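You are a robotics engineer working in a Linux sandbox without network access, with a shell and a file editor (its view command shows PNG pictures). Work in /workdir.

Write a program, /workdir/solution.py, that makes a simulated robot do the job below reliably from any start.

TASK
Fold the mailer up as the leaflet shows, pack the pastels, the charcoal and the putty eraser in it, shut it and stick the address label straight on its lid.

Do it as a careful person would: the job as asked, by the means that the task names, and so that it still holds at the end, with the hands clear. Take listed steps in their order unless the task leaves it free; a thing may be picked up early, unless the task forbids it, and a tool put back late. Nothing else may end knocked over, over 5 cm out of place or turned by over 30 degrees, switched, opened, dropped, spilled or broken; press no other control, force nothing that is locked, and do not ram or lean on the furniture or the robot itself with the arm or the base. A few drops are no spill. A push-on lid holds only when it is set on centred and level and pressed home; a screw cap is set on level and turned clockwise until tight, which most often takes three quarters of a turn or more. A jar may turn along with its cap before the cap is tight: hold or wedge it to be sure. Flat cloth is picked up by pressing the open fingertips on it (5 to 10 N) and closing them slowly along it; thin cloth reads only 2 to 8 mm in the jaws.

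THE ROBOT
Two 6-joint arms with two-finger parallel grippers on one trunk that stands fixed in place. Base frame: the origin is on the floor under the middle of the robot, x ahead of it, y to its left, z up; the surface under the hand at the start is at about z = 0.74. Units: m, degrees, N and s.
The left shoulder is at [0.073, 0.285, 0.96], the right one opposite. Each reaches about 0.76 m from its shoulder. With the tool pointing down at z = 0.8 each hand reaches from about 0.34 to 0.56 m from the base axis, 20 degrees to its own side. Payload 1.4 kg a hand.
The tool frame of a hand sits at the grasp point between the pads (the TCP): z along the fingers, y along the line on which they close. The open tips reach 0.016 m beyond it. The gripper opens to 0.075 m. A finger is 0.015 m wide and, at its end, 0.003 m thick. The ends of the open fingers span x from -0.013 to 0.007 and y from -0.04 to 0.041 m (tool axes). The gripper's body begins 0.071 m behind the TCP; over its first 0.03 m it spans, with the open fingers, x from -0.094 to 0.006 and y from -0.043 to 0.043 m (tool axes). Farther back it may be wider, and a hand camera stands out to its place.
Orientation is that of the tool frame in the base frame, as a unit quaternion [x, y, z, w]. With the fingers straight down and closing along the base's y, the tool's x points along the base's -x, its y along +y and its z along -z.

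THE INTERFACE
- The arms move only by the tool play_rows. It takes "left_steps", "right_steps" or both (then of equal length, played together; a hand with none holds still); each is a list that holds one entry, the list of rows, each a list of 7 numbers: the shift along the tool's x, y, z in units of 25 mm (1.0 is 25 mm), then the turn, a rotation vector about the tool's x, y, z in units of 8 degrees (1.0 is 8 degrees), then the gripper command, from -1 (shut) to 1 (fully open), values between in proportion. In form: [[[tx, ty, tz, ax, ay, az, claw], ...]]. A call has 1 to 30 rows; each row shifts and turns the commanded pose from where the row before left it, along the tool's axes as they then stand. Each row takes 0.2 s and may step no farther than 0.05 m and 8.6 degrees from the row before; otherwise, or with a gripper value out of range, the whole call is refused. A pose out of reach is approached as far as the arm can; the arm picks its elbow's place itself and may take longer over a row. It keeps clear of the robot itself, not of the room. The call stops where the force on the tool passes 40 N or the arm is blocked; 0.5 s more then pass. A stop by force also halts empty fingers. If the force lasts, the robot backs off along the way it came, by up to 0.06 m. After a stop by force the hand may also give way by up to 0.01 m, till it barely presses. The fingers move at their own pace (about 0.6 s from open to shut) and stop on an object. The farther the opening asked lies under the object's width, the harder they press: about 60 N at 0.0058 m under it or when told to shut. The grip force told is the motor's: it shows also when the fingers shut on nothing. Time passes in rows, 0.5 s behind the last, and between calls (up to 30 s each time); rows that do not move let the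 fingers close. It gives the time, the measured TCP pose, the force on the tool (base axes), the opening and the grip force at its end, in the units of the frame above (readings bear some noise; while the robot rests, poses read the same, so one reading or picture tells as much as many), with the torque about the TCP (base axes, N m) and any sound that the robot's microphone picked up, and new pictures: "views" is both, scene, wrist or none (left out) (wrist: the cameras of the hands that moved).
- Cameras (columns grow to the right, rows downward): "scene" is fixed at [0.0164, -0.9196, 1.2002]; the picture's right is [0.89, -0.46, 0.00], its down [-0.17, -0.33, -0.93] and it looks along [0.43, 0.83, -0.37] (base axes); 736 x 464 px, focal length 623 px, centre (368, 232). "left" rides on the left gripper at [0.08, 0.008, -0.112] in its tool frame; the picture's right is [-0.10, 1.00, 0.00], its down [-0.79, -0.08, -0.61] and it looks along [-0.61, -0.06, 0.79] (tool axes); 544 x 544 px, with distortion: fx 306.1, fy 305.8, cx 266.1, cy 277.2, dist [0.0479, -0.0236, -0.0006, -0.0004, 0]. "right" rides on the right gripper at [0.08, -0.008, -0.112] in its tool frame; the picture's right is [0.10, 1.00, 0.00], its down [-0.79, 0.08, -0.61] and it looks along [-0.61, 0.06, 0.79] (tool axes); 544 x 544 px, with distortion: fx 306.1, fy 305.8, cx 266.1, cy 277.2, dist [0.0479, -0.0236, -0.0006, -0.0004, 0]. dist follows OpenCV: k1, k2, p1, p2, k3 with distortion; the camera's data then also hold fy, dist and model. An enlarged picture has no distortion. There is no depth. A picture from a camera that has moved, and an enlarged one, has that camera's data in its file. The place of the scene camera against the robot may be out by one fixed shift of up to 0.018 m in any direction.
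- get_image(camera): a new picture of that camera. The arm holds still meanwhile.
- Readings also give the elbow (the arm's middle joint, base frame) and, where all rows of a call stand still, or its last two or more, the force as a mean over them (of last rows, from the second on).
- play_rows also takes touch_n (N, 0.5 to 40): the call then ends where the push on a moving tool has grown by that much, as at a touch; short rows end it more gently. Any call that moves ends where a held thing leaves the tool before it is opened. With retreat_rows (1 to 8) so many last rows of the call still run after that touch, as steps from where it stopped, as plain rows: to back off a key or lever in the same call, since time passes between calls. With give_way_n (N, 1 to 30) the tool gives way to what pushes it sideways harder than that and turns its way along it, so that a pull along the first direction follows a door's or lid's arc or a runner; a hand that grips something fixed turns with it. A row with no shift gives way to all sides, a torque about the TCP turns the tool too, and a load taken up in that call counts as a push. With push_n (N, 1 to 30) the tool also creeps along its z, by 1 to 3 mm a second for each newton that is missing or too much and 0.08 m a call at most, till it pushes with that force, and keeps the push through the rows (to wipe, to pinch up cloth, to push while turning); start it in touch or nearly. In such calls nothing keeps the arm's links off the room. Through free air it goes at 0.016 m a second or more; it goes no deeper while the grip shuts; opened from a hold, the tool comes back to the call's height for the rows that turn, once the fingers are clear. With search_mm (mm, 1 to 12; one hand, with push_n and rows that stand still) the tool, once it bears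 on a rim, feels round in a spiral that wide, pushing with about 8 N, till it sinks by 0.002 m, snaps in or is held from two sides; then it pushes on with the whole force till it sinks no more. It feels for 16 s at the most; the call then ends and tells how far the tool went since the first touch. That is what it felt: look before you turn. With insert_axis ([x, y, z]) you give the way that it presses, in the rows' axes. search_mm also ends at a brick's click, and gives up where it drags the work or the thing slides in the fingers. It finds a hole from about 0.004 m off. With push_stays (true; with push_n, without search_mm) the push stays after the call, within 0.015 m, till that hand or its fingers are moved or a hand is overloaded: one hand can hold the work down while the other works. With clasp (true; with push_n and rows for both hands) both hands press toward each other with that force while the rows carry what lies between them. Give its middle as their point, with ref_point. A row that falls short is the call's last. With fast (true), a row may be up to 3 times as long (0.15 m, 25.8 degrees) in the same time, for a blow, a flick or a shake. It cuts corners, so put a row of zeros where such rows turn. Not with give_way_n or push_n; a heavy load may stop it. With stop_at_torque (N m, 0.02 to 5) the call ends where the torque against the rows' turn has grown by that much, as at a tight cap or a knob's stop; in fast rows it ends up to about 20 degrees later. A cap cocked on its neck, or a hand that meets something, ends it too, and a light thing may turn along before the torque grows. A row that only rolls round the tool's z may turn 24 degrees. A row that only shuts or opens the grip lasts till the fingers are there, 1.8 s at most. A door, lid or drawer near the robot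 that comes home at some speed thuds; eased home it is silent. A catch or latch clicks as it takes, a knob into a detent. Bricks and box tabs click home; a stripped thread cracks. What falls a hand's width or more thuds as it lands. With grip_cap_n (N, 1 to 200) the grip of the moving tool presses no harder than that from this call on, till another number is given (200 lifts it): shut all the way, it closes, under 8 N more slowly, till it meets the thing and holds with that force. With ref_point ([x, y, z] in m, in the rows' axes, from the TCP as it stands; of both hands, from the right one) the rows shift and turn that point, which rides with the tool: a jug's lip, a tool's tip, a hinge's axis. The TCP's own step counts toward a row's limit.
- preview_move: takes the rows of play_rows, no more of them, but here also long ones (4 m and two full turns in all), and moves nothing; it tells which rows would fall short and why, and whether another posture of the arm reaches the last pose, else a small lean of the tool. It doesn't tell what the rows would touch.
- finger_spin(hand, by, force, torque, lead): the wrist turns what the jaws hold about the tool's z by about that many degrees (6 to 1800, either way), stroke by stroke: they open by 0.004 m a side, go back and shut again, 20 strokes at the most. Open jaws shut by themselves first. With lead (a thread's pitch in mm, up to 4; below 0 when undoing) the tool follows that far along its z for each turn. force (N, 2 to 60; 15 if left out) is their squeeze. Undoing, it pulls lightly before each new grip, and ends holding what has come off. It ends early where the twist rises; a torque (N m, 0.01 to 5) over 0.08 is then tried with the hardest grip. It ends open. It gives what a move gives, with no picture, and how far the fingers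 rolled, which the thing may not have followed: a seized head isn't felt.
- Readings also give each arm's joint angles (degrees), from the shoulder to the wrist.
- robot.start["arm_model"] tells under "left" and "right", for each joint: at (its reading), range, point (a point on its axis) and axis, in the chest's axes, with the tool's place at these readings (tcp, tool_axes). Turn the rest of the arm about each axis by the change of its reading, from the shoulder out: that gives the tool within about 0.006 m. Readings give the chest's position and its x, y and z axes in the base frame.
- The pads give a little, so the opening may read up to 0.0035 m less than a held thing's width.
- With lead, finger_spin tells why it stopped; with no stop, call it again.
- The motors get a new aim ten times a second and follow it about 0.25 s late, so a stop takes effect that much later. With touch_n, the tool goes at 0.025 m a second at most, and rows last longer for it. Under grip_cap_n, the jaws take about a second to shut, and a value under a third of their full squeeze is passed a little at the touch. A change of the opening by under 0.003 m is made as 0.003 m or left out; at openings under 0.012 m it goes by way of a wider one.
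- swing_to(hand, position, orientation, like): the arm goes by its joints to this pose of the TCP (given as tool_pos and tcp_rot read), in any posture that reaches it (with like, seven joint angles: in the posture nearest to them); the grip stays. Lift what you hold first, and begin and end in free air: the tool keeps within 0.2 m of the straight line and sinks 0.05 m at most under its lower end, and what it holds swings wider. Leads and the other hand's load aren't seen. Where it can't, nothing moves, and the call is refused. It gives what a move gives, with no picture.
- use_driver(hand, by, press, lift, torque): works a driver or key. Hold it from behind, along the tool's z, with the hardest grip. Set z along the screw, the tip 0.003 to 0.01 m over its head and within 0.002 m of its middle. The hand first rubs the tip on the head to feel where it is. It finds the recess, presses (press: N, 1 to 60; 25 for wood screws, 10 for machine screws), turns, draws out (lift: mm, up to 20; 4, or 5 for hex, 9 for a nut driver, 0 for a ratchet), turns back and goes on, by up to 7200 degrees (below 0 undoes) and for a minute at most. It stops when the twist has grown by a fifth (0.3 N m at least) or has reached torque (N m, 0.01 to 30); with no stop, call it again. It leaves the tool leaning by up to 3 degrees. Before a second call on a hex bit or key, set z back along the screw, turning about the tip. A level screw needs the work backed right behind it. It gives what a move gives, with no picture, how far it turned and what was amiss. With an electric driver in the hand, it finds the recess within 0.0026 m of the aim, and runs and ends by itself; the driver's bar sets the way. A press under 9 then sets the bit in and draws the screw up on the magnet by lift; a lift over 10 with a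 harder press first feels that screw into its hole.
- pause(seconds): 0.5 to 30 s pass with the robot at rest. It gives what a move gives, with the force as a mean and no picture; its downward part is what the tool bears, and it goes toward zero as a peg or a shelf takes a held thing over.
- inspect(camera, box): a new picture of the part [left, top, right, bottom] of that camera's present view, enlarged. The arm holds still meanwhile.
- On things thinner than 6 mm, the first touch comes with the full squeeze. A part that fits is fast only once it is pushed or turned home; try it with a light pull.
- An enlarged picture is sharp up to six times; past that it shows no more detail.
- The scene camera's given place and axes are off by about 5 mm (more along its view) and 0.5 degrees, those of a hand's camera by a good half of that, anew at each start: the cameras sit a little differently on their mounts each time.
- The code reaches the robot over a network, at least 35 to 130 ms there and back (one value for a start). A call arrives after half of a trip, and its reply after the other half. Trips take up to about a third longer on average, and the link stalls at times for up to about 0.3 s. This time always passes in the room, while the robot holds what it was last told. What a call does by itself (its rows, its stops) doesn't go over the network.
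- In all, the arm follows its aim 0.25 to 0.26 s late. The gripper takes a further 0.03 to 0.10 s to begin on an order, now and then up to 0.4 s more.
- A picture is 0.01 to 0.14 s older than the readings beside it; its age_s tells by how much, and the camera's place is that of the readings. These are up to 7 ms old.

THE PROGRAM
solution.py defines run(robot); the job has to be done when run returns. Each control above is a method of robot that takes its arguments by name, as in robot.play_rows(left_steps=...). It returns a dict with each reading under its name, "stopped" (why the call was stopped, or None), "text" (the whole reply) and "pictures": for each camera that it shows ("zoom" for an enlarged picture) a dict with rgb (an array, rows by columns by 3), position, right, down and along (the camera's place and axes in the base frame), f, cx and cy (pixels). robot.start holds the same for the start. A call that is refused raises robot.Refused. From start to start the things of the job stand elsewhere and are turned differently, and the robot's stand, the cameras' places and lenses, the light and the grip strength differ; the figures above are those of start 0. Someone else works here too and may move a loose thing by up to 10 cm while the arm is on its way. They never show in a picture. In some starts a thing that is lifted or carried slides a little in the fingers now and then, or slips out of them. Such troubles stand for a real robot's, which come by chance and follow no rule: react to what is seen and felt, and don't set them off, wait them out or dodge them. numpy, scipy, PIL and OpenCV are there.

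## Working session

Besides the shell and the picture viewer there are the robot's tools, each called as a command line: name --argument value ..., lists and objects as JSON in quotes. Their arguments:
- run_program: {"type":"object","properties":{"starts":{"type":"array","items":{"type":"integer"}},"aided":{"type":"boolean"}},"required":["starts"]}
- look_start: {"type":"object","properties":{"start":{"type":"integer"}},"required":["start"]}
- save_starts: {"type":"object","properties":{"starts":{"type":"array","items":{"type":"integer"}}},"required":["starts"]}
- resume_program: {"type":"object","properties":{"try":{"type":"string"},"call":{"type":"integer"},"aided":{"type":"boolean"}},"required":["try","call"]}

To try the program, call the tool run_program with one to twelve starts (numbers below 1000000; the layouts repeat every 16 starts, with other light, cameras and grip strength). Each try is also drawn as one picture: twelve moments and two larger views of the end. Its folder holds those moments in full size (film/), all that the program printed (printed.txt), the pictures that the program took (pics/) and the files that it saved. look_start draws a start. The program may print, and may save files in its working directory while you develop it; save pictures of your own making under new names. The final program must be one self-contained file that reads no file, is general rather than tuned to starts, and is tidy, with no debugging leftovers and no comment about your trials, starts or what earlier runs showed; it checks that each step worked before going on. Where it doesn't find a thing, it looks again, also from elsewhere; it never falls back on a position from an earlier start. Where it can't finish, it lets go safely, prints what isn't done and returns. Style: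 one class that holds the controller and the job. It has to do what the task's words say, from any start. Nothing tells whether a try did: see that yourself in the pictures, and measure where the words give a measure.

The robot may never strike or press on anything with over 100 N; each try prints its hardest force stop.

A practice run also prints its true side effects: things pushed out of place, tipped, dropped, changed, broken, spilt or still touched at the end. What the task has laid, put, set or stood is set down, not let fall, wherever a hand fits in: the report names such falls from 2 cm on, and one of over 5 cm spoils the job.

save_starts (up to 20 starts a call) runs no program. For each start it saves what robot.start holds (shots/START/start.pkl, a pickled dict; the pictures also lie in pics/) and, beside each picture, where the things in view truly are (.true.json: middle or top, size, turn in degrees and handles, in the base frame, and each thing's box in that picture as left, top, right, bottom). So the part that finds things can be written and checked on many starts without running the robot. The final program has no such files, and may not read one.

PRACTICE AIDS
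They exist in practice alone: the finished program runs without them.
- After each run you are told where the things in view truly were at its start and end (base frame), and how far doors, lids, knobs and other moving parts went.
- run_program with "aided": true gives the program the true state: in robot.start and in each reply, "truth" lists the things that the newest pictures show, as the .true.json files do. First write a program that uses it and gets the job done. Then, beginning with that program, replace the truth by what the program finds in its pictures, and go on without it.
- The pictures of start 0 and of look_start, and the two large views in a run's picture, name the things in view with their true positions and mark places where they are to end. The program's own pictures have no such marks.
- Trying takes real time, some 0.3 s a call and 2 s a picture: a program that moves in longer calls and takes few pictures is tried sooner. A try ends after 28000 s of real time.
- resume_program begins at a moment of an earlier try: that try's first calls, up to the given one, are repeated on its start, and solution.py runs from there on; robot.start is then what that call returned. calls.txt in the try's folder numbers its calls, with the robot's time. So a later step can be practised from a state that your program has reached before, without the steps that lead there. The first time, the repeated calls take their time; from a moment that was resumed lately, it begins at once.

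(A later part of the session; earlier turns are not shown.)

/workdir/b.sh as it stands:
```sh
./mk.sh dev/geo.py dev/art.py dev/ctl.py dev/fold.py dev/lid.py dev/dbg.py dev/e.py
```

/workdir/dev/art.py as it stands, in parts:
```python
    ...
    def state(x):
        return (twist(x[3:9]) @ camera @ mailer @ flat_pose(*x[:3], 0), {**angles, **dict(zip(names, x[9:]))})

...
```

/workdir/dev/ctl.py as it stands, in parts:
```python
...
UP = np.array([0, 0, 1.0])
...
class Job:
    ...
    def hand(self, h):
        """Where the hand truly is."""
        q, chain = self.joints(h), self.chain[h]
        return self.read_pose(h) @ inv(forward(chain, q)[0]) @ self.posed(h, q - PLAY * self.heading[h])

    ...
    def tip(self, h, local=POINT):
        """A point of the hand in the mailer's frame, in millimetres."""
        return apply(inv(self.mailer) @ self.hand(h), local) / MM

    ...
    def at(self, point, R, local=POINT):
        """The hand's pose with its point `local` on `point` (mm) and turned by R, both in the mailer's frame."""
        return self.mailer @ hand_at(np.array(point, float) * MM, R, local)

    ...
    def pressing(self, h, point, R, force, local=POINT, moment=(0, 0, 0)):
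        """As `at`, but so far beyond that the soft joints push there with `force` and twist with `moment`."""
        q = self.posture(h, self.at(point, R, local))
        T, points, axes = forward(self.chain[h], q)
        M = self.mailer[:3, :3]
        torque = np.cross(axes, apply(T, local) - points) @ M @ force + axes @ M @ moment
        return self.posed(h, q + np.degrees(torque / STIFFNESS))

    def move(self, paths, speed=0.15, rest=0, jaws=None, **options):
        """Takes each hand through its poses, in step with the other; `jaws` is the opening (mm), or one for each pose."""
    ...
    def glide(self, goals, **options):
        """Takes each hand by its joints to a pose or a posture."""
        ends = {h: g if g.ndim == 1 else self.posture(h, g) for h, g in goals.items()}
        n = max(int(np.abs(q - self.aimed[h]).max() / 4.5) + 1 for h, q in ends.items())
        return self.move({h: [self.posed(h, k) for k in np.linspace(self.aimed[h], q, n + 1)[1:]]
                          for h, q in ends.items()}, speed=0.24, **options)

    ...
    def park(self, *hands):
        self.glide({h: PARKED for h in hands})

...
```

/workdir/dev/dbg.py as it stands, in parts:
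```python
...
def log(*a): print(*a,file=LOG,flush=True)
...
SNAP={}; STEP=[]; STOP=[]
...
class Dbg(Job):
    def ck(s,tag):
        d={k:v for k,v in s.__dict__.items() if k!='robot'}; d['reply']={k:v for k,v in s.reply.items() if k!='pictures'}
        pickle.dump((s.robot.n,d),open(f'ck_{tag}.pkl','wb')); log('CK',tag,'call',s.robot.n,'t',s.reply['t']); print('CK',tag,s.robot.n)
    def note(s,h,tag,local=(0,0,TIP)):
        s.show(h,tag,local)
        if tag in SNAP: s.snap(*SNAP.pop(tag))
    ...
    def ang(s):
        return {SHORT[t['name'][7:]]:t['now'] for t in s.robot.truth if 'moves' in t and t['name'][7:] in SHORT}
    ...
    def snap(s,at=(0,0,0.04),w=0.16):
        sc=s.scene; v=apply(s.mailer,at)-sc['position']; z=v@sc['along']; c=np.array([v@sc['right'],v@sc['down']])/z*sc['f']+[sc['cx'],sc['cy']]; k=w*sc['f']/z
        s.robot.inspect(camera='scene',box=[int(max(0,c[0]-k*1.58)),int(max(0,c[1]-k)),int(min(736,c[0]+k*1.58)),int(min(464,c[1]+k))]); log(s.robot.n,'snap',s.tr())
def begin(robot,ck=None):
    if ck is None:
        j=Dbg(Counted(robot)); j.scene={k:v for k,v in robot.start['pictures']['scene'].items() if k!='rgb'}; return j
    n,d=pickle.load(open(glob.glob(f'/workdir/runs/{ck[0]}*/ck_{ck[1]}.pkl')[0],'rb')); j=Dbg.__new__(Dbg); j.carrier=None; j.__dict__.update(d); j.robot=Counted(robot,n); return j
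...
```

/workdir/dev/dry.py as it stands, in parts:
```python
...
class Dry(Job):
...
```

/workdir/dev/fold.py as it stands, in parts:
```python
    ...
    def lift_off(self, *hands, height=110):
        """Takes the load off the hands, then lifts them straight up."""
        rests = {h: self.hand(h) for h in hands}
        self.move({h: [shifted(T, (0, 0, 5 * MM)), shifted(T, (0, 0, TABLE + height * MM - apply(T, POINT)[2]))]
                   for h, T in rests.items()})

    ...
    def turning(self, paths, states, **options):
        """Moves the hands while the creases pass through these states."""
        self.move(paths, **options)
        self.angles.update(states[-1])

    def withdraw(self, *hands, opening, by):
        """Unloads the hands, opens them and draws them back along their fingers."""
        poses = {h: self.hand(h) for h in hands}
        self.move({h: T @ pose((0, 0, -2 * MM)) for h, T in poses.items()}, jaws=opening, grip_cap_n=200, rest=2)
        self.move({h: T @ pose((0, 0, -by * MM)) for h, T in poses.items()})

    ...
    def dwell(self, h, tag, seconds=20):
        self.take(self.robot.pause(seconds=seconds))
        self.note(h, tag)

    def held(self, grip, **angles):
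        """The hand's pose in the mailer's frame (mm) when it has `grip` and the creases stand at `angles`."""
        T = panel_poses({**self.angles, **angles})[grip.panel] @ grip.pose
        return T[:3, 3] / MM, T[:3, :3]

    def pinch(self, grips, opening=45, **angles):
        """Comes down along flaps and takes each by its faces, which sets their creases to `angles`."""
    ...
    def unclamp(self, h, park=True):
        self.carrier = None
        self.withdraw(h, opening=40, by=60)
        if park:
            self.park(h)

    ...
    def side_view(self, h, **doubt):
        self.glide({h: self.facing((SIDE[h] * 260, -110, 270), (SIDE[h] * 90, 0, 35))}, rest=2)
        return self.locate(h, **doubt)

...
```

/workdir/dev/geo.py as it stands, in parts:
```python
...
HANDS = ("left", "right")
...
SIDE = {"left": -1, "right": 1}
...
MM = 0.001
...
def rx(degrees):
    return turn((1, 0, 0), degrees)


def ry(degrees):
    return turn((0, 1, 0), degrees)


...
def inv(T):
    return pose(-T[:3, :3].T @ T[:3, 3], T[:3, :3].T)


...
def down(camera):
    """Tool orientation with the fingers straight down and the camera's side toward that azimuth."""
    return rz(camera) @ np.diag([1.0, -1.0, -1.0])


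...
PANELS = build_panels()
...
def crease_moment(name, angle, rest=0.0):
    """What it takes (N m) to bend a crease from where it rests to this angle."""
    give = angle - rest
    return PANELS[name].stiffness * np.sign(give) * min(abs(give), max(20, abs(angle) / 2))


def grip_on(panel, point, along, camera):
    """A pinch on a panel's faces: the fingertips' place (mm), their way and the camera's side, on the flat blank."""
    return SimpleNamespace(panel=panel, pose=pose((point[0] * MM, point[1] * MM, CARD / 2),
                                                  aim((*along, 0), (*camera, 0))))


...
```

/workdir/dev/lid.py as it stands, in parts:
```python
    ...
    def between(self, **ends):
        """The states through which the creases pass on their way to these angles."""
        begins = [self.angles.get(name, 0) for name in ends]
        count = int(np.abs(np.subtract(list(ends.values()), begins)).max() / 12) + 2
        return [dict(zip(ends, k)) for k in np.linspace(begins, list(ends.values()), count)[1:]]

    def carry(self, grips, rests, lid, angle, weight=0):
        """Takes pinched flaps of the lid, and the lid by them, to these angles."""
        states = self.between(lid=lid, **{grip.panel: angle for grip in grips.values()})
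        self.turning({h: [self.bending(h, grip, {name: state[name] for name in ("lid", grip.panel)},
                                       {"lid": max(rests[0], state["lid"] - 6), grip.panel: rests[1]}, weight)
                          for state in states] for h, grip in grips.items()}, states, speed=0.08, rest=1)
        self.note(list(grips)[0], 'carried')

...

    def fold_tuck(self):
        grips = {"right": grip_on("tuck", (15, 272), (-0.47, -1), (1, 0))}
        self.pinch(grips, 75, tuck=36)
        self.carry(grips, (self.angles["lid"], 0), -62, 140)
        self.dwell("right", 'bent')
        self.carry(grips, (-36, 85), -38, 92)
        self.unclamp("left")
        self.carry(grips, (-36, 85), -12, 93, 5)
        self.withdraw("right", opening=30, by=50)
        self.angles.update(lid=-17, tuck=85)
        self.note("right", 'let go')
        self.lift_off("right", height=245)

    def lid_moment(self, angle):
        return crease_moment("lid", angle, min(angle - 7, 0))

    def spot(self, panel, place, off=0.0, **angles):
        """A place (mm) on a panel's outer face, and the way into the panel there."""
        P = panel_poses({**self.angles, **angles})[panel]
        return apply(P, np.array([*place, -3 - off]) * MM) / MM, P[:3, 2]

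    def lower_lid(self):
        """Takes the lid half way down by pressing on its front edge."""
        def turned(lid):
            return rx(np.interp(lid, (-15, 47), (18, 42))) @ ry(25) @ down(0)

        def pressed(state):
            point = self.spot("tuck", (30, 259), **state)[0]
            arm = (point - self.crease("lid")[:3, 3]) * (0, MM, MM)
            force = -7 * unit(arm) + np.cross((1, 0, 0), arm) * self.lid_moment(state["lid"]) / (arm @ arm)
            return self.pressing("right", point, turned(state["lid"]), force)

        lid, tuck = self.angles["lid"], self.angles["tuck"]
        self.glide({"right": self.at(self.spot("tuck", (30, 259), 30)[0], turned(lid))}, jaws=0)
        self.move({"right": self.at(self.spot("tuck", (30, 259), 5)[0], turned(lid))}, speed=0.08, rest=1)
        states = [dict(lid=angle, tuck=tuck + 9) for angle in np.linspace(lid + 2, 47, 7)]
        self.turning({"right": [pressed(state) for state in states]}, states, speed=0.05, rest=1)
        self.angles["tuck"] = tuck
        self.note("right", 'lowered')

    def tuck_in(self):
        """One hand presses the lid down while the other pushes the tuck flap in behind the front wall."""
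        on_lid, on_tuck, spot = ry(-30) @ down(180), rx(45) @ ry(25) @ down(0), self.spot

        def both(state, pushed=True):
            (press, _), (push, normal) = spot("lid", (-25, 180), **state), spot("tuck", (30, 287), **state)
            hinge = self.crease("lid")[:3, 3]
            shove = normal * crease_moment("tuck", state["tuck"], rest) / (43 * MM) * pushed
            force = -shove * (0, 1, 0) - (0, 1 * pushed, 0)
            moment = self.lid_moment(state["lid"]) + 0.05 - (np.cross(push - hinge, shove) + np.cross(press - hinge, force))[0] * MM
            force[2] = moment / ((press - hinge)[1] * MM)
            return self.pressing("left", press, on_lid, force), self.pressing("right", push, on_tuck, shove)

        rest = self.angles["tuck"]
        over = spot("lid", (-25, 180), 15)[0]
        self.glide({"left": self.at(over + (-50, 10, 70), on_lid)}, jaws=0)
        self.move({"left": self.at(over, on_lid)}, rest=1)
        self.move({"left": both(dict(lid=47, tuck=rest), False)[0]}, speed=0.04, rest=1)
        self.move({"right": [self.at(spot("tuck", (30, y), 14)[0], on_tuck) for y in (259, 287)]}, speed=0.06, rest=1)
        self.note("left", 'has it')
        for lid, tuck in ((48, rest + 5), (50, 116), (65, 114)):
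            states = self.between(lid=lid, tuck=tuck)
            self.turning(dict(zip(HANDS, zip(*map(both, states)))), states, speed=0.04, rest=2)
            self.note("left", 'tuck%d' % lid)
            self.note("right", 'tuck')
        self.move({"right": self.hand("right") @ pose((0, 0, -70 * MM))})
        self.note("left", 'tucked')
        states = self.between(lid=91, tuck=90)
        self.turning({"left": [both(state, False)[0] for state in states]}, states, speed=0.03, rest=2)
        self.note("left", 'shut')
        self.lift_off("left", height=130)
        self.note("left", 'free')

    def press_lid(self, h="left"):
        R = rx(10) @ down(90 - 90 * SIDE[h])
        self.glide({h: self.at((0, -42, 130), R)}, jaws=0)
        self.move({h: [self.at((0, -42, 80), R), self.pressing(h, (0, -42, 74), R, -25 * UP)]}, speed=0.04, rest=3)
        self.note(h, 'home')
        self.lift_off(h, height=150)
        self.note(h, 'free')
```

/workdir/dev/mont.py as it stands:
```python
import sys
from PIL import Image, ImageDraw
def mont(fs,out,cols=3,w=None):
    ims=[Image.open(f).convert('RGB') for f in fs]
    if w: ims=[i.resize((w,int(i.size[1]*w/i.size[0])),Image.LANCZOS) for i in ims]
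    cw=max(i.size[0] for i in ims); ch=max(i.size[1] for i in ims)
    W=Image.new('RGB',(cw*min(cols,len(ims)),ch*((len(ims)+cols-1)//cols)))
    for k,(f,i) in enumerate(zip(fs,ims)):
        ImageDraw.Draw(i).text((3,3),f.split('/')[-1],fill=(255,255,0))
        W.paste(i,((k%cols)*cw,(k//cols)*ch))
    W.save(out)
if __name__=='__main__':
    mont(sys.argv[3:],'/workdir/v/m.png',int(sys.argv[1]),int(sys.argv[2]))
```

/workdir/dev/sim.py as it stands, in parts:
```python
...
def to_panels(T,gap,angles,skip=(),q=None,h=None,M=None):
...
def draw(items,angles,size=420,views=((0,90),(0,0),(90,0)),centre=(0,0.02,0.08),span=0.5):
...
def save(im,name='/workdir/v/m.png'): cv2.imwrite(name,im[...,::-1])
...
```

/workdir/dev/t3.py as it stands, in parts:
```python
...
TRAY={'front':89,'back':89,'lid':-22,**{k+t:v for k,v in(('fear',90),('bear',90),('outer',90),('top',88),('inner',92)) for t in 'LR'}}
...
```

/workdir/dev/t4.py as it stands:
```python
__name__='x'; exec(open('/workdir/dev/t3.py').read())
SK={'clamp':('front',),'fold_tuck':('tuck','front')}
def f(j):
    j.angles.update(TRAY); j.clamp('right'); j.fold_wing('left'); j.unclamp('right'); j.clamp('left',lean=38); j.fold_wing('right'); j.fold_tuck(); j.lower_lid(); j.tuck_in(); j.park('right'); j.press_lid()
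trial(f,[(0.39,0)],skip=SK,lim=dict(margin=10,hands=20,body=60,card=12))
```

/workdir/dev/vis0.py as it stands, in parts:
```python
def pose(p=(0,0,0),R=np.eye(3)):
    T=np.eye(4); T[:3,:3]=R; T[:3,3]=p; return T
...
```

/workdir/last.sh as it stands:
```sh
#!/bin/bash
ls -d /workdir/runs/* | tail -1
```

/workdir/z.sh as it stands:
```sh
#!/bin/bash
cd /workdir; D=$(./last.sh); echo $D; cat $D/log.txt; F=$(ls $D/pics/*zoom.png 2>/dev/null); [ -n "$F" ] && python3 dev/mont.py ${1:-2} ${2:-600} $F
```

resume_program --try "055_start13" --call 264 --aided true

```text
start 13: the program ran to its end; ended at 881 s after 65 calls; force stops 0; side effects: none; picture: runs/059_start13/film.png
truly, at the start (base frame, m): mailer middle [0.376, 0.023, 0.741], turned -99.0 degrees; pastels middle [0.502, -0.299, 0.757], turned -73.0 degrees; mailer inside top [0.38, 0.023, 0.743], turned -99.0 degrees; charcoal middle [0.429, -0.317, 0.756], turned -79.0 degrees; putty eraser middle [0.369, -0.342, 0.756], turned -68.0 degrees; label middle [0.398, 0.38, 0.815], turned -90.0 degrees; mailer front wall middle [0.283, 0.038, 0.741], turned to 0.0 degrees (shut 90.0, open 0.0); mailer right inner wall middle [0.343, -0.185, 0.741], turned to 0.0 degrees (shut 90.0, open 0.0); mailer right wall top middle [0.349, -0.147, 0.741], turned to 0.0 degrees (shut 90.0, open 0.0); mailer left front ear middle [0.303, 0.158, 0.741], turned to -0.0 degrees (shut 90.0, open 0.0); mailer right outer wall middle [0.355, -0.109, 0.741], turned to -0.0 degrees (shut 90.0, open 0.0); mailer right front ear middle [0.265, -0.082, 0.741], turned to -0.0 degrees (shut 90.0, open 0.0); picking board middle [0.439, -0.315, 0.744], turned -76.0 degrees; mailer left outer wall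 middle [0.397, 0.156, 0.741], turned to -0.0 degrees (shut 90.0, open 0.0); mailer right back ear middle [0.449, -0.111, 0.741], turned to 0.0 degrees (shut 90.0, open 0.0); mailer left wall top middle [0.403, 0.194, 0.741], turned to 0.0 degrees (shut 90.0, open 0.0)
truly, at the end (base frame, m): mailer middle [0.35, -0.133, 0.741], turned -95.0 degrees; pastels middle [0.502, -0.3, 0.757], turned -73.0 degrees; label middle [0.398, 0.38, 0.815], turned -90.0 degrees; mailer left lid wing middle [0.401, -0.053, 0.874], turned to 95.1 degrees (shut 90.0, open 0.0); mailer left wall top middle [0.359, -0.038, 0.813], turned to 84.2 degrees (shut 90.0, open 0.0); mailer left inner wall middle [0.358, -0.042, 0.778], turned to 95.1 degrees (shut 90.0, open 0.0); mailer left outer wall middle [0.359, -0.035, 0.777], turned to 89.6 degrees (shut 90.0, open 0.0); mailer left front ear middle [0.326, -0.035, 0.776], turned to 89.5 degrees (shut 90.0, open 0.0); mailer lid middle [0.42, -0.139, 0.869], turned to -13.1 degrees (shut 90.0, open 0.0); mailer tuck flap middle [0.405, -0.138, 0.942], turned to 68.6 degrees (shut 90.0, open 0.0); mailer front wall middle [0.291, -0.128, 0.777], turned to 89.5 degrees (shut 90.0, open 0.0); mailer back wall middle [0.408, -0.138, 0.777], turned to 91.1 degrees (shut 90.0, open 0.0); mailer right lid wing middle [0.386, -0.223, 0.874], turned to 90.8 degrees (shut 90.0, open 0.0); mailer right wall top middle [0.342, -0.228, 0.813], turned to 87.1 degrees (shut 90.0, open 0.0); mailer right inner wall middle [0.342, -0.224, 0.778], turned to 92.3 degrees (shut 90.0, open 0.0); mailer right outer wall middle [0.341, -0.231, 0.777], turned to 89.6 degrees (shut 90.0, open 0.0)
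truly, parts that move: mailer front wall turns from 90 (shut) to 0 (open) degrees: 0 at the start, 0 to 91.1 on the way, 89.5 at the end; mailer right inner wall turns from 90 (shut) to 0 (open) degrees: 0 at the start, 0 to 92.3 on the way, 92.3 at the end; mailer right wall top turns from 90 (shut) to 0 (open) degrees: 0 at the start, 0 to 87.7 on the way, 87.1 at the end; mailer left front ear turns from 90 (shut) to 0 (open) degrees: -0 at the start, -0 to 89.9 on the way, 89.5 at the end; mailer right outer wall turns from 90 (shut) to 0 (open) degrees: -0 at the start, -0 to 89.6 on the way, 89.6 at the end; mailer right front ear turns from 90 (shut) to 0 (open) degrees: -0 at the start, -0 to -0 on the way, -0 at the end; mailer left outer wall turns from 90 (shut) to 0 (open) degrees: -0 at the start, -0 to 89.7 on the way, 89.6 at the end; mailer right back ear turns from 90 (shut) to 0 (open) degrees: 0 at the start, 0 to 89.5 on the way, 89.5 at the end
CK wing1 289
CK square 306
CK tuck 322
CK low 329
```

```bash
cd /workdir && ./z.sh 2 600
```

```text
/workdir/runs/059_start13
267 pinched r p 46.0,-61.5,45.6 d -1,2,2 F 1,-1,0 g2 M(0.361,0.047,0.742,-88.0,t0) 
269 clamped r p 47.2,-61.4,42.9 d 18,-11,-8 F -3,1,16 g2 M(0.386,0.003,0.742,-90.0,t0) back=89
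271 SEE l 0.81/242 mv -2.2,-0.5,-1.2 err 1,4,-1 topL=74(84) lid=-21
274 st0 l p -131.8,41.2,126.1 d 4,-5,1 F -3,5,-2 g0 M(0.385,0.003,0.744,-90.0,t2) back=91 front=91 wingL=19
275 st1 l p -111.4,42.8,127.6 d 7,-3,1 F -1,-3,0 g45 M(0.384,0.004,0.744,-89.0,t2) lid=-2 wingL=56
276 st2 l p -82.6,49.4,133.6 d 6,-1,2 F -3,3,1 g61 M(0.384,0.004,0.742,-89.0,t1) front=90 lid=-11 wingL=97
277 st3 l p -58.3,44.5,134.2 d 4,-1,2 F -1,-4,-1 g37 M(0.384,0.003,0.743,-89.0,t1) lid=-7 wingL=131
278 st4 l p -48.2,50.4,133.8 d 4,1,-1 F -2,-5,1 g17 lid=-5 wingL=160
279 squeezed l p -48.1,50.4,133.9 d 4,1,-1 F -2,-5,-0 g17 M(0.384,0.003,0.743,-90.0,t1) 
280 snap 
282 free l p -164.7,49.1,147.2 d 2,-2,0 F 2,-4,0 g54 M(0.384,0.003,0.742,-90.0,t1) wingL=96
285 SEE l 0.83/224 mv 2.1,-3.8,0.3 err 2,1,-0 topL=74(84) lid=-12 wingL=96
CK wing1 call 289 t 746.5
292 pinched l p -47.5,-60.6,48.7 d 3,1,-1 F 1,3,-0 g3 M(0.38,0.003,0.742,-89.0,t0) lid=-11
294 clamped l p -48.9,-60.3,46.0 d -22,-9,-17 F 1,1,17 g3 M(0.385,0.0,0.742,-89.0,t1) 
296 SEE r 0.87/189 mv 0.8,-2.0,-0.2 err 1,3,-1 topL=74(84) lid=-10
300 squeezed r p 50.6,49.1,129.9 d -4,-1,3 F 2,-0,-0 g22 M(0.386,0.0,0.743,-89.0,t2) lid=-4 wingR=153
302 free r p 167.3,48.0,142.4 d -4,-4,4 F -2,-4,0 g55 M(0.386,0.0,0.742,-89.0,t1) wingR=92
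305 SEE r 0.87/194 mv -1.2,-0.4,0.3 err -1,2,-1 topL=73(84) lid=-8 wingR=91
CK square call 306 t 809.4
309 pinched r p 18.1,54.3,207.3 d -2,-0,3 F -3,3,4 g2 M(0.387,0.001,0.741,-89.0,t0) back=89 front=89 lid=-2 tuck=32
310 carried r p 16.9,111.7,161.8 d 10,-13,-75 F 5,-15,26 g4 M(0.407,0.007,0.742,-87.0,t0) back=84 front=86 lid=-26 tuck=115
311 bent r p 16.7,110.7,164.3 d 11,-13,-78 F 3,-13,25 g3 M(0.408,0.008,0.742,-87.0,t0) lid=-25
312 carried r p 14.0,103.3,184.0 d 4,-8,-8 F 1,1,0 g2 M(0.413,0.009,0.742,-86.0,t0) back=88 front=85 lid=-29 tuck=88
316 carried r p 14.1,48.8,189.0 d 2,-2,-15 F -1,1,6 g2 M(0.409,0.009,0.741,-86.0,t0) back=91 lid=-7 tuck=90
318 let go r p 35.1,5.1,188.6 d 1,-1,6 F -1,3,-3 g30 M(0.383,-0.005,0.741,-90.0,t0) front=89 tuck=81
321 SEE r 0.18/231 mv 110.7,-18.1,-10.5 err -10,13,7 back=87(91) lid=12(-4) wingR=87(91) tuck=39(92)
CK tuck call 322 t 867.4
325 st0 r p 38.9,35.8,173.2 d -1,-1,4 F -2,5,1 g0 M(0.372,-0.121,0.741,-102.0,t0) lid=-9 tuck=77 wingL=95 wingR=91
326 st1 r p 36.2,-1.2,163.9 d 2,-1,4 F -2,3,0 g0 M(0.352,-0.132,0.741,-96.0,t0) lid=-7 tuck=86
327 st2 r p 40.2,-33.0,141.1 d -2,2,6 F -2,3,0 g0 M(0.35,-0.133,0.741,-95.0,t0) lid=-13 tuck=69
328 st3 r p 40.3,-44.4,127.8 d -2,2,5 F -2,3,-2 g0 
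328 lowered r p 40.3,-44.4,127.8 d -2,2,5 F -2,3,-2 g0 
329 snap 
CK low call 329 t 880.6
```

```bash
cd /workdir && ls runs/059_start13/pics | tail -20; ls runs/059_start13/film; sed -n 305,322p runs/059_start13/calls.txt | cut -c1-200; cat > /tmp/d.py <<'E'
__name__='x'; exec(open('/workdir/dev/t3.py').read())
j=Dry(0.39,0); j.angles.update(TRAY); j.angles.update(wingL=95,wingR=92,lid=-26,tuck=115)
g=grip_on("tuck", (15, 272), (-0.47, -1), (1, 0))
T=inv(j.mailer)@j.at(*j.held(g))
print({k:round(v*1000) for k,v in to_panels(T,0.003,j.angles).items()})
save(draw([(T,0.003,(200,60,60))],j.angles,size=400,span=0.42,centre=(0.02,0.03,0.12)))
E
python3 /tmp/d.py
```

```text
307_zoom.json
307_zoom.png
314_left.json
314_left.png
324_zoom.json
324_zoom.png
329_left.json
329_left.png
340_right.json
340_right.png
350_right.json
350_right.png
368_right.json
368_right.png
376_zoom.json
376_zoom.png
00_672s.png
01_672s.png
02_724s.png
03_724s.png
04_765s.png
05_765s.png
06_809s.png
07_809s.png
08_854s.png
09_854s.png
10_881s.png
11_881s.png
305 805.0 s get_image
306 809.4 s play_rows
307 814.8 s play_rows
308 816.3 s play_rows
309 818.1 s play_rows
310 821.7 s play_rows
311 842.3 s pause
312 845.1 s play_rows
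313 846.4 s play_rows
314 847.4 s play_rows
315 851.8 s play_rows
316 853.7 s play_rows
317 854.9 s play_rows
318 855.9 s play_rows
319 857.1 s play_rows
320 862.9 s play_rows
321 863.0 s get_image
322 867.4 s play_rows
{'table': 135, 'front': 65, 'back': 88, 'lid': 19, 'tuck': -14, 'fearR': 78, 'bearR': 89, 'outerR': 85, 'innerR': 71, 'wingR': 32}
```

View /workdir/v/m.png

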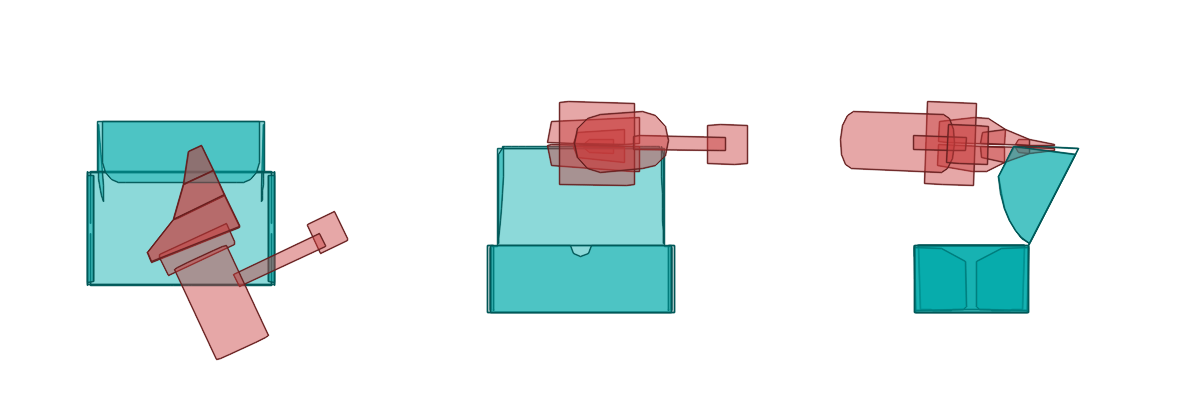

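```bash
cd /workdir
python3 - <<'E'
s=open('/workdir/dev/lid.py').read()
a=s.index('    def fold_tuck'); b=s.index('    def lid_moment')
s=s[:a]+'''    def fold_tuck(self):
        grips = {"right": grip_on("tuck", (15, 272), (-0.6, -1), (1, 0))}
        self.pinch(grips, 75, tuck=36)
        self.carry(grips, (self.angles["lid"], 0), -32, 112)
        self.dwell("right", 'bent')
        self.carry(grips, (-14, 68), -14, 73)
        self.withdraw("right", opening=30, by=75)
        self.angles.update(lid=-14, tuck=68)
        self.note("right", 'let go')
        self.park("right")
        self.unclamp("left")

'''+s[b:]
a=s.index('    def lower_lid'); b=s.index('    def press_lid')
s=s[:a]+'''    def tuck_in(self):
        """One hand takes the lid down by the tuck flap and bends this in behind the front wall; the other backs the lid."""
        on_lid, lid_spot, tuck_spot, rest = rx(-8) @ ry(-25) @ down(180), (-8, 162), (8, 286), self.angles["tuck"]

        def on_tuck(lid):
            return rx(np.interp(lid, (-15, 45), (20, 50))) @ ry(25) @ down(0)

        def pushes(state):
            flap = crease_moment("tuck", state["tuck"], rest) / (42 * MM)
            return flap, (self.lid_moment(state["lid"]) - flap * (42 + 114 * np.cos(np.radians(state["tuck"]))) * MM) / (32 * MM)

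        def pusher(state):
            point, normal = self.spot("tuck", tuck_spot, **state)
            return self.pressing("right", point, on_tuck(state["lid"]), normal * pushes(state)[0])

        def backer(state):
            point, normal = self.spot("lid", lid_spot, **state)
            return self.pressing("left", point, on_lid, normal * max(pushes(state)[1], 1))

        lid = self.angles["lid"]
        self.glide({"right": self.at(self.spot("tuck", tuck_spot, 30)[0] + (30, -10, 25), on_tuck(lid))}, jaws=0)
        self.move({"right": [self.at(self.spot("tuck", tuck_spot, off)[0], on_tuck(lid)) for off in (25, 6)]}, speed=0.08, rest=1)
        states = [dict(lid=angle, tuck=rest + bend) for angle, bend in np.linspace((lid + 4, 4), (44, 14), 7)]
        self.turning({"right": [pusher(state) for state in states]}, states, speed=0.05, rest=1)
        self.note("right", 'lowered')
        over = self.spot("lid", lid_spot, 15)[0]
        self.glide({"left": self.at(over + (-60, 10, 70), on_lid)}, jaws=0)
        self.move({"left": self.at(over, on_lid)}, rest=1)
        self.move({"left": backer(states[-1])}, speed=0.04, rest=1)
        self.note("left", 'backed')
        for lid, tuck in ((47, 115), (64, 113)):
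            states = self.between(lid=lid, tuck=tuck)
            self.turning({"left": [backer(state) for state in states], "right": [pusher(state) for state in states]},
                         states, speed=0.03, rest=2)
            self.note("left", 'tuck%d' % lid)
            self.note("right", 'tuck')
        self.withdraw(*HANDS, opening=0, by=50)
        self.note("left", 'tucked')
        self.park(*HANDS)

'''+'''    def press_lid(self, h="left"):
        R = rx(10) @ down(90 - 90 * SIDE[h])
        self.glide({h: self.at((0, -20, 175), R)}, jaws=0)
        states = [dict(lid=lid) for lid in (55, 65, 75, 85)]
        self.turning({h: [self.at(self.spot("lid", (0, 222), **state)[0], R) for state in states]}, states, speed=0.05)
        self.move({h: self.pressing(h, (0, -33, 75), R, -25 * UP)}, speed=0.04, rest=3)
        self.note(h, 'home')
        self.dwell(h, 'home')
        self.lift_off(h, height=150)
        self.note(h, 'free')
'''
open('/workdir/dev/lid.py','w').write(s)
E
sed -i 's/ j.lower_lid();//; s/j.park(.right.); j.press_lid/j.press_lid/' dev/t4.py; python3 dev/t4.py
```

```text
(0.39, 0)
   card 7 fold_wing:651 l wingL
   card -21 fold_wing:655 l wingL
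   card 0 fold_wing:659 r wingR
   card 12 pinch:417<clamp l wingL
   hands 12 carry:632<fold_tuck 
   card 4 tuck_in:705 r tuck
   card -2 tuck_in:707 r tuck
   margin 10 tuck_in:710 l[ 25  45  51  78  64 -62]
   card -2 tuck_in:712 l lid
   card -1 tuck_in:716 l lid
   card 0 withdraw:375<tuck_in r tuck
   card -7 park:156<tuck_in r tuck
   card 0 press_lid:728 l lid
   card -10 press_lid:729 l lid
   card -5 lift_off:268<press_lid l lid
```

```bash
cd /workdir && python3 - <<'E'
s=open('/workdir/dev/lid.py').read()
s=s.replace('''        self.note("left", 'tucked')
''','''        self.note("left", 'tucked')
        self.lift_off(*HANDS, height=175)
''')
open('/workdir/dev/lid.py','w').write(s)
E
python3 dev/t4.py | tail -7; cat > dev/e.py <<'E'
def exp(robot):
    j=begin(robot,('059_start13','square')); j.robot.truth=robot.start['truth']
    j.fold_tuck(); j.side_view('right',lid=(-40,10),tuck=(0,120)); j.park('right'); j.ck('tuck')
    SNAP['tuck47']=((0,0,0.09),0.12); STEP[:]=[2,0,1]
    SNAP['tucked']=((0,0,0.07),0.12)
    j.tuck_in(); j.ck('shut'); j.side_view('right',lid=(0,90),tuck=(50,120)); j.park('right')
    if j.ang().get('tuck',100)<95: return
    j.press_lid(); j.park('left'); j.snap((0,0,0.05),0.1); j.ck('home')
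E
./b.sh
```

```text
   margin 10 tuck_in:710 l[ 25  45  51  78  64 -62]
   card -2 tuck_in:712 l lid
   card -1 tuck_in:716 l lid
   card 0 withdraw:375<tuck_in r tuck
   card 0 press_lid:729 l lid
   card -10 press_lid:730 l lid
   card -5 lift_off:268<press_lid l lid
built
```

resume_program --try "059_start13" --call 306 --aided true

```text
start 13: the program ran to its end; ended at 942 s after 43 calls; force stops 0; side effects: none; picture: runs/060_start13/film.png
truly, at the start (base frame, m): mailer middle [0.376, 0.023, 0.741], turned -99.0 degrees; pastels middle [0.502, -0.299, 0.757], turned -73.0 degrees; mailer inside top [0.38, 0.023, 0.743], turned -99.0 degrees; charcoal middle [0.429, -0.317, 0.756], turned -79.0 degrees; putty eraser middle [0.369, -0.342, 0.756], turned -68.0 degrees; label middle [0.398, 0.38, 0.815], turned -90.0 degrees; mailer front wall middle [0.283, 0.038, 0.741], turned to 0.0 degrees (shut 90.0, open 0.0); mailer right inner wall middle [0.343, -0.185, 0.741], turned to 0.0 degrees (shut 90.0, open 0.0); mailer right wall top middle [0.349, -0.147, 0.741], turned to 0.0 degrees (shut 90.0, open 0.0); mailer left front ear middle [0.303, 0.158, 0.741], turned to -0.0 degrees (shut 90.0, open 0.0); mailer right outer wall middle [0.355, -0.109, 0.741], turned to -0.0 degrees (shut 90.0, open 0.0); mailer right front ear middle [0.265, -0.082, 0.741], turned to -0.0 degrees (shut 90.0, open 0.0); picking board middle [0.439, -0.315, 0.744], turned -76.0 degrees; mailer left outer wall middle [0.397, 0.156, 0.741], turned to -0.0 degrees (shut 90.0, open 0.0); mailer right back ear middle [0.449, -0.111, 0.741], turned to 0.0 degrees (shut 90.0, open 0.0); mailer left wall top middle [0.403, 0.194, 0.741], turned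 to 0.0 degrees (shut 90.0, open 0.0)
truly, at the end (base frame, m): mailer middle [0.433, -0.019, 0.741], turned -89.0 degrees; pastels middle [0.502, -0.299, 0.757], turned -73.0 degrees; mailer inside top [0.437, -0.019, 0.743], turned -89.0 degrees; charcoal middle [0.429, -0.317, 0.756], turned -79.0 degrees; putty eraser middle [0.369, -0.342, 0.756], turned -68.0 degrees; label middle [0.398, 0.38, 0.815], turned -90.0 degrees; label feeder middle [0.424, 0.379, 0.777], turned -90.0 degrees; picking board middle [0.439, -0.315, 0.744], turned -76.0 degrees; mailer right lid wing middle [0.433, -0.105, 0.831], turned to 91.1 degrees (shut 90.0, open 0.0); mailer right wall top middle [0.436, -0.114, 0.813], turned to 87.5 degrees (shut 90.0, open 0.0); mailer right outer wall middle [0.436, -0.117, 0.777], turned to 89.6 degrees (shut 90.0, open 0.0); mailer right inner wall middle [0.436, -0.11, 0.778], turned to 91.9 degrees (shut 90.0, open 0.0); folded orange t-shirt middle [0.422, 0.585, 0.771], turned -89.0 degrees; mailer tuck flap middle [0.376, -0.02, 0.878], turned to 63.6 degrees (shut 90.0, open 0.0); mailer left lid wing middle [0.429, 0.066, 0.831], turned to 95.3 degrees (shut 90.0, open 0.0); mailer left wall top middle [0.431, 0.076, 0.813], turned to 84.2 degrees (shut 90.0, open 0.0)
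truly, parts that move: mailer front wall turns from 90 (shut) to 0 (open) degrees: 0 at the start, 0 to 91.1 on the way, 90.6 at the end; mailer right inner wall turns from 90 (shut) to 0 (open) degrees: 0 at the start, 0 to 91.9 on the way, 91.9 at the end; mailer right wall top turns from 90 (shut) to 0 (open) degrees: 0 at the start, 0 to 87.7 on the way, 87.5 at the end; mailer left front ear turns from 90 (shut) to 0 (open) degrees: -0 at the start, -0 to 89.9 on the way, 89.7 at the end; mailer right outer wall turns from 90 (shut) to 0 (open) degrees: -0 at the start, -0 to 89.6 on the way, 89.6 at the end; mailer right front ear turns from 90 (shut) to 0 (open) degrees: -0 at the start, -0 to 89.5 on the way, 89.5 at the end; mailer left outer wall turns from 90 (shut) to 0 (open) degrees: -0 at the start, -0 to 89.7 on the way, 89.6 at the end; mailer right back ear turns from 90 (shut) to 0 (open) degrees: 0 at the start, 0 to 89.5 on the way, 89.5 at the end
CK tuck 321
CK shut 339
CK home 349
```

```bash
cd /workdir && cat > z.sh <<'E'
#!/bin/bash
# usage: z.sh [cols] [width] [last n zooms]
cd /workdir; D=$(./last.sh); echo $D; cat $D/log.txt; N=$(grep -c ' snap' $D/log.txt); F=$(ls $D/pics/*zoom.png 2>/dev/null | tail -${3:-$N}); [ -n "$F" ] && python3 dev/mont.py ${1:-2} ${2:-600} $F
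E
./z.sh 3 480
```

```text
/workdir/runs/060_start13
309 pinched r p 17.2,51.5,204.5 d -2,2,6 F -2,5,2 g2 M(0.387,0.001,0.742,-89.0,t0) back=90 front=89 lid=0 tuck=28
310 carried r p 17.3,87.6,173.6 d 6,-11,-47 F -3,3,13 g2 M(0.387,0.001,0.741,-89.0,t0) lid=-24 tuck=107
311 bent r p 16.9,87.9,174.6 d 6,-11,-48 F -3,4,11 g2 M(0.387,0.0,0.741,-89.0,t0) 
312 carried r p 16.8,60.8,196.2 d -1,-4,-0 F 2,-0,1 g2 M(0.387,0.0,0.742,-89.0,t0) lid=-9 tuck=71
314 let go r p 53.6,6.6,231.6 d 2,-2,-5 F -1,2,-0 g30 tuck=64
320 SEE r 0.86/202 mv -3.9,-0.9,-1.3 err -2,3,-0 lid=-10 tuck=64
CK tuck call 321 t 866.1
324 st0 r p 11.1,13.7,197.6 d -2,-2,3 F -3,3,2 g0 M(0.385,0.003,0.741,-91.0,t0) back=91 lid=5 tuck=69
325 st1 r p 11.0,-20.9,177.2 d -1,-3,2 F -2,4,0 g0 lid=21 tuck=73
326 st2 r p 12.0,-48.7,149.2 d -1,-2,-0 F -1,1,3 g0 M(0.386,0.003,0.741,-91.0,t0) lid=28 tuck=87
327 st3 r p 12.6,-61.4,130.3 d -1,2,2 F 0,1,3 g0 lid=3 tuck=64
327 lowered r p 12.6,-61.4,130.3 d -1,2,2 F 0,1,3 g0 
330 backed l p -11.0,37.6,100.8 d 2,-1,-3 F -1,0,1 g0 M(0.356,-0.001,0.741,-83.0,t0) lid=6
331 tuck47 l p -18.4,17.6,90.4 d 3,-5,1 F 1,5,0 g0 M(0.346,0.0,0.741,-81.0,t0) lid=6
332 snap 
332 tuck r p 20.4,-32.7,115.8 d -1,3,4 F 3,-2,2 g0 
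333 st0 l p -19.6,12.7,84.6 d 3,0,2 F 2,5,-1 g0 M(0.342,-0.001,0.741,-80.0,t0) 
334 st1 l p -18.7,12.2,80.5 d 2,2,1 F 3,6,-0 g0 M(0.34,-0.001,0.741,-80.0,t0) 
334 tuck64 l p -18.7,12.2,80.5 d 2,2,1 F 3,6,-0 g0 
334 tuck r p 16.7,-34.2,94.3 d -0,-0,2 F -0,0,3 g0 
336 tucked l p -35.2,24.7,121.4 d -3,-2,4 F 0,0,-2 g0 
337 snap 
CK shut call 339 t 900.0
341 SEE r 0.25/291 mv -0.8,-25.6,3.9 err -7,17,-12 lid=27(2) tuck=95(61)
345 home l p 1.5,-47.7,58.9 d 5,-0,-4 F -0,-0,3 g0 M(0.429,-0.016,0.741,-89.0,t0) front=91 lid=74 tuck=66
346 home l p 1.5,-47.5,58.8 d 5,-1,-4 F -1,-1,2 g0 
347 free l p 1.7,-45.5,146.6 d -0,-2,3 F 0,1,-2 g0 M(0.433,-0.019,0.741,-89.0,t0) lid=47 tuck=64
349 snap 
CK home call 349 t 942.2
```

```bash
cd /workdir
python3 - <<'E'
s=open('/workdir/dev/lid.py').read()
a=s.index('    def lid_moment'); b=s.index('    def spot')
s=s[:a]+s[b:]
a=s.index('    def tuck_in'); b=s.index('    def press_lid')
s=s[:a]+'''    def tuck_in(self):
        """One hand presses the lid down while the other bends the tuck flap in behind the front wall."""
        on_lid, tuck_spot, rest = rx(-6) @ ry(-35) @ down(180), (6, 284), self.angles["tuck"]

        def on_tuck(lid):
            return rx(np.interp(lid, (-15, 45), (20, 50))) @ ry(25) @ down(0)

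        def lever(lid):
            return np.interp(lid, (18, 42), (55, 33))

        def bending(tuck):
            return PANELS["tuck"].stiffness * (tuck - rest) / (40 * MM)

        def pusher(lid, tuck):
            point, normal = self.spot("tuck", tuck_spot, lid=lid, tuck=tuck)
            return self.pressing("right", point, on_tuck(lid), normal * bending(tuck))

        def backer(lid, tuck):
            point, normal = self.spot("lid", (-6, 130 + lever(lid)), lid=lid)
            moment = 0.3 - bending(tuck) * (40 + 114 * np.cos(np.radians(tuck))) * MM
            return self.pressing("left", point, on_lid, normal * moment / (lever(lid) * MM))

        lid = self.angles["lid"]
        self.glide({"right": self.at(self.spot("tuck", tuck_spot, 30)[0] + (30, -10, 25), on_tuck(lid))}, jaws=0)
        self.move({"right": [self.at(self.spot("tuck", tuck_spot, off)[0], on_tuck(lid)) for off in (25, 6)]}, speed=0.08, rest=1)
        states = self.between(lid=max(18, lid + 4), tuck=rest + 8)
        self.turning({"right": [pusher(**state) for state in states]}, states, speed=0.05, rest=1)
        self.note("right", 'lowered')
        over = self.spot("lid", (-6, 130 + lever(self.angles["lid"])), 18)[0]
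        self.glide({"left": self.at(over + (-110, 0, 50), on_lid)}, jaws=0)
        self.move({"left": self.at(over, on_lid)}, rest=1)
        self.move({"left": backer(**states[-1])}, speed=0.04, rest=1)
        self.note("left", 'backed')
        for lid, tuck in ((42, rest + 14), (43, 113), (64, 113)):
            states = self.between(lid=lid, tuck=tuck)
            self.turning({"left": [backer(**state) for state in states], "right": [pusher(**state) for state in states]},
                         states, speed=0.03, rest=2)
            self.note("left", 'tuck%d' % lid)
            self.note("right", 'tuck')
        self.withdraw(*HANDS, opening=0, by=50)
        self.note("left", 'tucked')
        self.lift_off(*HANDS, height=175)
        self.park(*HANDS)

'''+s[b:]
open('/workdir/dev/lid.py','w').write(s)
E
python3 dev/t4.py | tail -11; cat > dev/e.py <<'E'
def exp(robot):
    j=begin(robot,('060_start13','tuck')); j.robot.truth=robot.start['truth']
    SNAP['tuck43']=((0,0,0.09),0.12); STEP[:]=[0,0,0,1]
    SNAP['tucked']=((0,0,0.07),0.12)
    j.tuck_in(); j.ck('shut'); j.side_view('right',lid=(0,90),tuck=(50,120)); j.park('right')
    if j.ang().get('tuck',100)<95: return
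    j.press_lid(); j.park('left'); j.snap((0,0,0.05),0.1); j.ck('home')
E
./b.sh
```

```text
   card 0 fold_wing:659 r wingR
   card 12 pinch:417<clamp l wingL
   hands 12 carry:632<fold_tuck 
   card 4 tuck_in:705 r tuck
   card -2 tuck_in:707 r tuck
   card -2 tuck_in:712 l lid
   card -2 tuck_in:716 l lid
   card -0 withdraw:375<tuck_in l lid
   card 0 press_lid:729 l lid
   card -10 press_lid:730 l lid
   card -5 lift_off:268<press_lid l lid
built
```

resume_program --try "060_start13" --call 321 --aided true

```text
start 13: the program ran to its end; ended at 942 s after 26 calls; force stops 0; side effects: none; picture: runs/061_start13/film.png
truly, at the start (base frame, m): mailer middle [0.376, 0.023, 0.741], turned -99.0 degrees; pastels middle [0.502, -0.299, 0.757], turned -73.0 degrees; mailer inside top [0.38, 0.023, 0.743], turned -99.0 degrees; charcoal middle [0.429, -0.317, 0.756], turned -79.0 degrees; putty eraser middle [0.369, -0.342, 0.756], turned -68.0 degrees; label middle [0.398, 0.38, 0.815], turned -90.0 degrees; mailer front wall middle [0.283, 0.038, 0.741], turned to 0.0 degrees (shut 90.0, open 0.0); mailer right inner wall middle [0.343, -0.185, 0.741], turned to 0.0 degrees (shut 90.0, open 0.0); mailer right wall top middle [0.349, -0.147, 0.741], turned to 0.0 degrees (shut 90.0, open 0.0); mailer left front ear middle [0.303, 0.158, 0.741], turned to -0.0 degrees (shut 90.0, open 0.0); mailer right outer wall middle [0.355, -0.109, 0.741], turned to -0.0 degrees (shut 90.0, open 0.0); mailer right front ear middle [0.265, -0.082, 0.741], turned to -0.0 degrees (shut 90.0, open 0.0); picking board middle [0.439, -0.315, 0.744], turned -76.0 degrees; mailer left outer wall middle [0.397, 0.156, 0.741], turned to -0.0 degrees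 (shut 90.0, open 0.0); mailer right back ear middle [0.449, -0.111, 0.741], turned to 0.0 degrees (shut 90.0, open 0.0); mailer left wall top middle [0.403, 0.194, 0.741], turned to 0.0 degrees (shut 90.0, open 0.0)
truly, at the end (base frame, m): mailer middle [0.44, 0.009, 0.741], turned -79.0 degrees; pastels middle [0.502, -0.299, 0.757], turned -73.0 degrees; mailer inside top [0.444, 0.01, 0.743], turned -79.0 degrees; charcoal middle [0.429, -0.317, 0.756], turned -79.0 degrees; putty eraser middle [0.369, -0.342, 0.756], turned -68.0 degrees; label middle [0.398, 0.38, 0.815], turned -90.0 degrees; label feeder middle [0.424, 0.379, 0.777], turned -90.0 degrees; picking board middle [0.439, -0.315, 0.744], turned -76.0 degrees; mailer left lid wing middle [0.426, 0.092, 0.842], turned to 95.6 degrees (shut 90.0, open 0.0); mailer left wall top middle [0.422, 0.102, 0.813], turned to 84.3 degrees (shut 90.0, open 0.0); mailer left front ear middle [0.39, 0.096, 0.776], turned to 89.7 degrees (shut 90.0, open 0.0); mailer left outer wall middle [0.422, 0.106, 0.777], turned to 89.6 degrees (shut 90.0, open 0.0); folded orange t-shirt middle [0.422, 0.585, 0.771], turned -89.0 degrees; mailer right lid wing middle [0.458, -0.076, 0.842], turned to 91.2 degrees (shut 90.0, open 0.0); mailer left inner wall middle [0.423, 0.099, 0.778], turned to 95.1 degrees (shut 90.0, open 0.0); mailer right wall top middle [0.458, -0.085, 0.813], turned to 87.5 degrees (shut 90.0, open 0.0)
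truly, parts that move: mailer front wall turns from 90 (shut) to 0 (open) degrees: 0 at the start, 0 to 89.5 on the way, 89.5 at the end; mailer right inner wall turns from 90 (shut) to 0 (open) degrees: 0 at the start, 0 to 91.9 on the way, 91.9 at the end; mailer right wall top turns from 90 (shut) to 0 (open) degrees: 0 at the start, 0 to 87.6 on the way, 87.5 at the end; mailer left front ear turns from 90 (shut) to 0 (open) degrees: -0 at the start, -0 to 89.7 on the way, 89.7 at the end; mailer right outer wall turns from 90 (shut) to 0 (open) degrees: -0 at the start, -0 to 89.6 on the way, 89.6 at the end; mailer right front ear turns from 90 (shut) to 0 (open) degrees: -0 at the start, -0 to 89.5 on the way, 89.5 at the end; mailer left outer wall turns from 90 (shut) to 0 (open) degrees: -0 at the start, -0 to 89.6 on the way, 89.6 at the end; mailer right back ear turns from 90 (shut) to 0 (open) degrees: 0 at the start, 0 to 89.5 on the way, 89.5 at the end
CK shut 337
CK home 347
```

```bash
cd /workdir && ./z.sh 3 480
```

```text
/workdir/runs/061_start13
324 lowered r p 9.4,-19.3,180.0 d -1,-0,1 F -3,3,0 g0 M(0.385,0.003,0.742,-91.0,t0) back=91 lid=18 tuck=74
327 backed l p -9.6,39.4,122.6 d 2,-4,2 F 2,7,-0 g0 M(0.381,0.003,0.742,-90.0,t0) lid=17 tuck=75
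328 tuck42 l p -9.7,33.3,100.0 d 1,-1,-3 F -0,2,2 g0 M(0.38,0.002,0.741,-90.0,t0) lid=40 tuck=83
328 tuck r p 9.4,-54.4,138.4 d 1,-2,-2 F 1,-0,4 g0 
329 tuck43 l p -8.4,34.5,97.0 d -7,-27,-7 F -2,1,4 g0 M(0.385,-0.002,0.741,-83.0,t0) front=90 tuck=115
330 snap 
330 tuck r p 17.6,-34.4,117.3 d 0,5,8 F 4,-7,5 g0 
331 st0 l p -9.1,31.0,91.8 d -8,-22,-7 F 1,8,7 g0 M(0.386,-0.002,0.741,-82.0,t0) lid=51
332 st1 l p -8.9,29.2,87.4 d -9,-18,-9 F 2,6,7 g0 M(0.388,-0.002,0.741,-81.0,t0) lid=62
332 tuck64 l p -8.9,29.2,87.4 d -9,-18,-9 F 2,6,7 g0 
332 tuck r p 19.0,-40.3,88.5 d -4,7,11 F 1,-5,3 g0 
334 tucked l p -36.2,36.4,126.6 d -1,-2,2 F 0,0,-3 g0 M(0.392,-0.001,0.741,-80.0,t0) lid=30 tuck=68
335 snap 
CK shut call 337 t 899.7
339 SEE r 0.93/412 mv 4.8,7.3,10.8 err -1,4,-0 lid=29 tuck=69
343 home l p 2.4,-45.8,54.9 d 4,-0,-1 F 1,1,0 g0 M(0.44,0.009,0.741,-79.0,t0) lid=39 tuck=72
344 home l p 2.4,-45.8,54.9 d 4,-0,-1 F 1,1,1 g0 
345 free l p 4.1,-43.1,146.3 d -2,-3,4 F 1,0,-2 g0 lid=36 tuck=68
347 snap 
CK home call 347 t 941.9
```

```bash
cd /workdir && python3 - <<'E'
s=open('/workdir/dev/lid.py').read()
s=s.replace("(6, 284)","(-7, 284)").replace("(-6, 130 + lever","(7, 130 + lever")
s=s.replace('''(43, 113), (64, 113)):''','''(43, 113), (66, 113), (68, 102)):''')
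s=s.replace('''        self.withdraw(*HANDS, opening=0, by=50)
        self.note("left", 'tucked')
        self.lift_off(*HANDS, height=175)
        self.park(*HANDS)
''','''        self.move({"right": self.hand("right") @ pose((0, 0, -20 * MM)),
                   "left": self.pressing("left", self.tip("left"), on_lid, -11 * UP)}, speed=0.04)
        self.note("left", 'tucked')
        self.move({"right": [self.at(point, on_tuck(0)) for point in ((10, -75, 140), (0, -25, 135))]})
        states = [dict(lid=lid, tuck=171 - 0.9 * lid) for lid in (66, 75, 85, 90)]
        self.turning({"right": [self.pressing("right", self.spot("lid", (-7, 222), **state)[0], on_tuck(0), -5 * UP) for state in states]},
                     states, speed=0.05)
        self.note("right", 'down')
        self.move({"right": self.pressing("right", (-7, -33, 75), on_tuck(0), -25 * UP)}, speed=0.04, rest=3)
        self.note("right", 'home')
        self.dwell("right", 'home')
        self.lift_off(*HANDS, height=150)
        self.note("right", 'free')
        self.park(*HANDS)
''')
s=s[:s.index('    def press_lid')].rstrip()+'\n'
open('/workdir/dev/lid.py','w').write(s)
E
sed -i 's/; j.press_lid()//' dev/t4.py; python3 dev/t4.py | tail -8; cat > dev/e.py <<'E'
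def exp(robot):
    j=begin(robot,('060_start13','tuck')); j.robot.truth=robot.start['truth']
    SNAP['tucked']=((0,0,0.07),0.12)
    j.tuck_in(); j.side_view('right',lid=(0,90),tuck=(50,120)); j.park('right'); j.dwell('right','later',30)
    j.snap((0,0,0.05),0.1); j.ck('home')
E
./b.sh
```

```text
   card 4 tuck_in:705 r tuck
   card -2 tuck_in:707 r tuck
   card -2 tuck_in:712 l lid
   card -2 tuck_in:716 l lid
   card -2 tuck_in:720 l lid
   card -2 tuck_in:725 r lid
   card -5 tuck_in:728 r lid
   card 0 lift_off:268<tuck_in r lid
built
```

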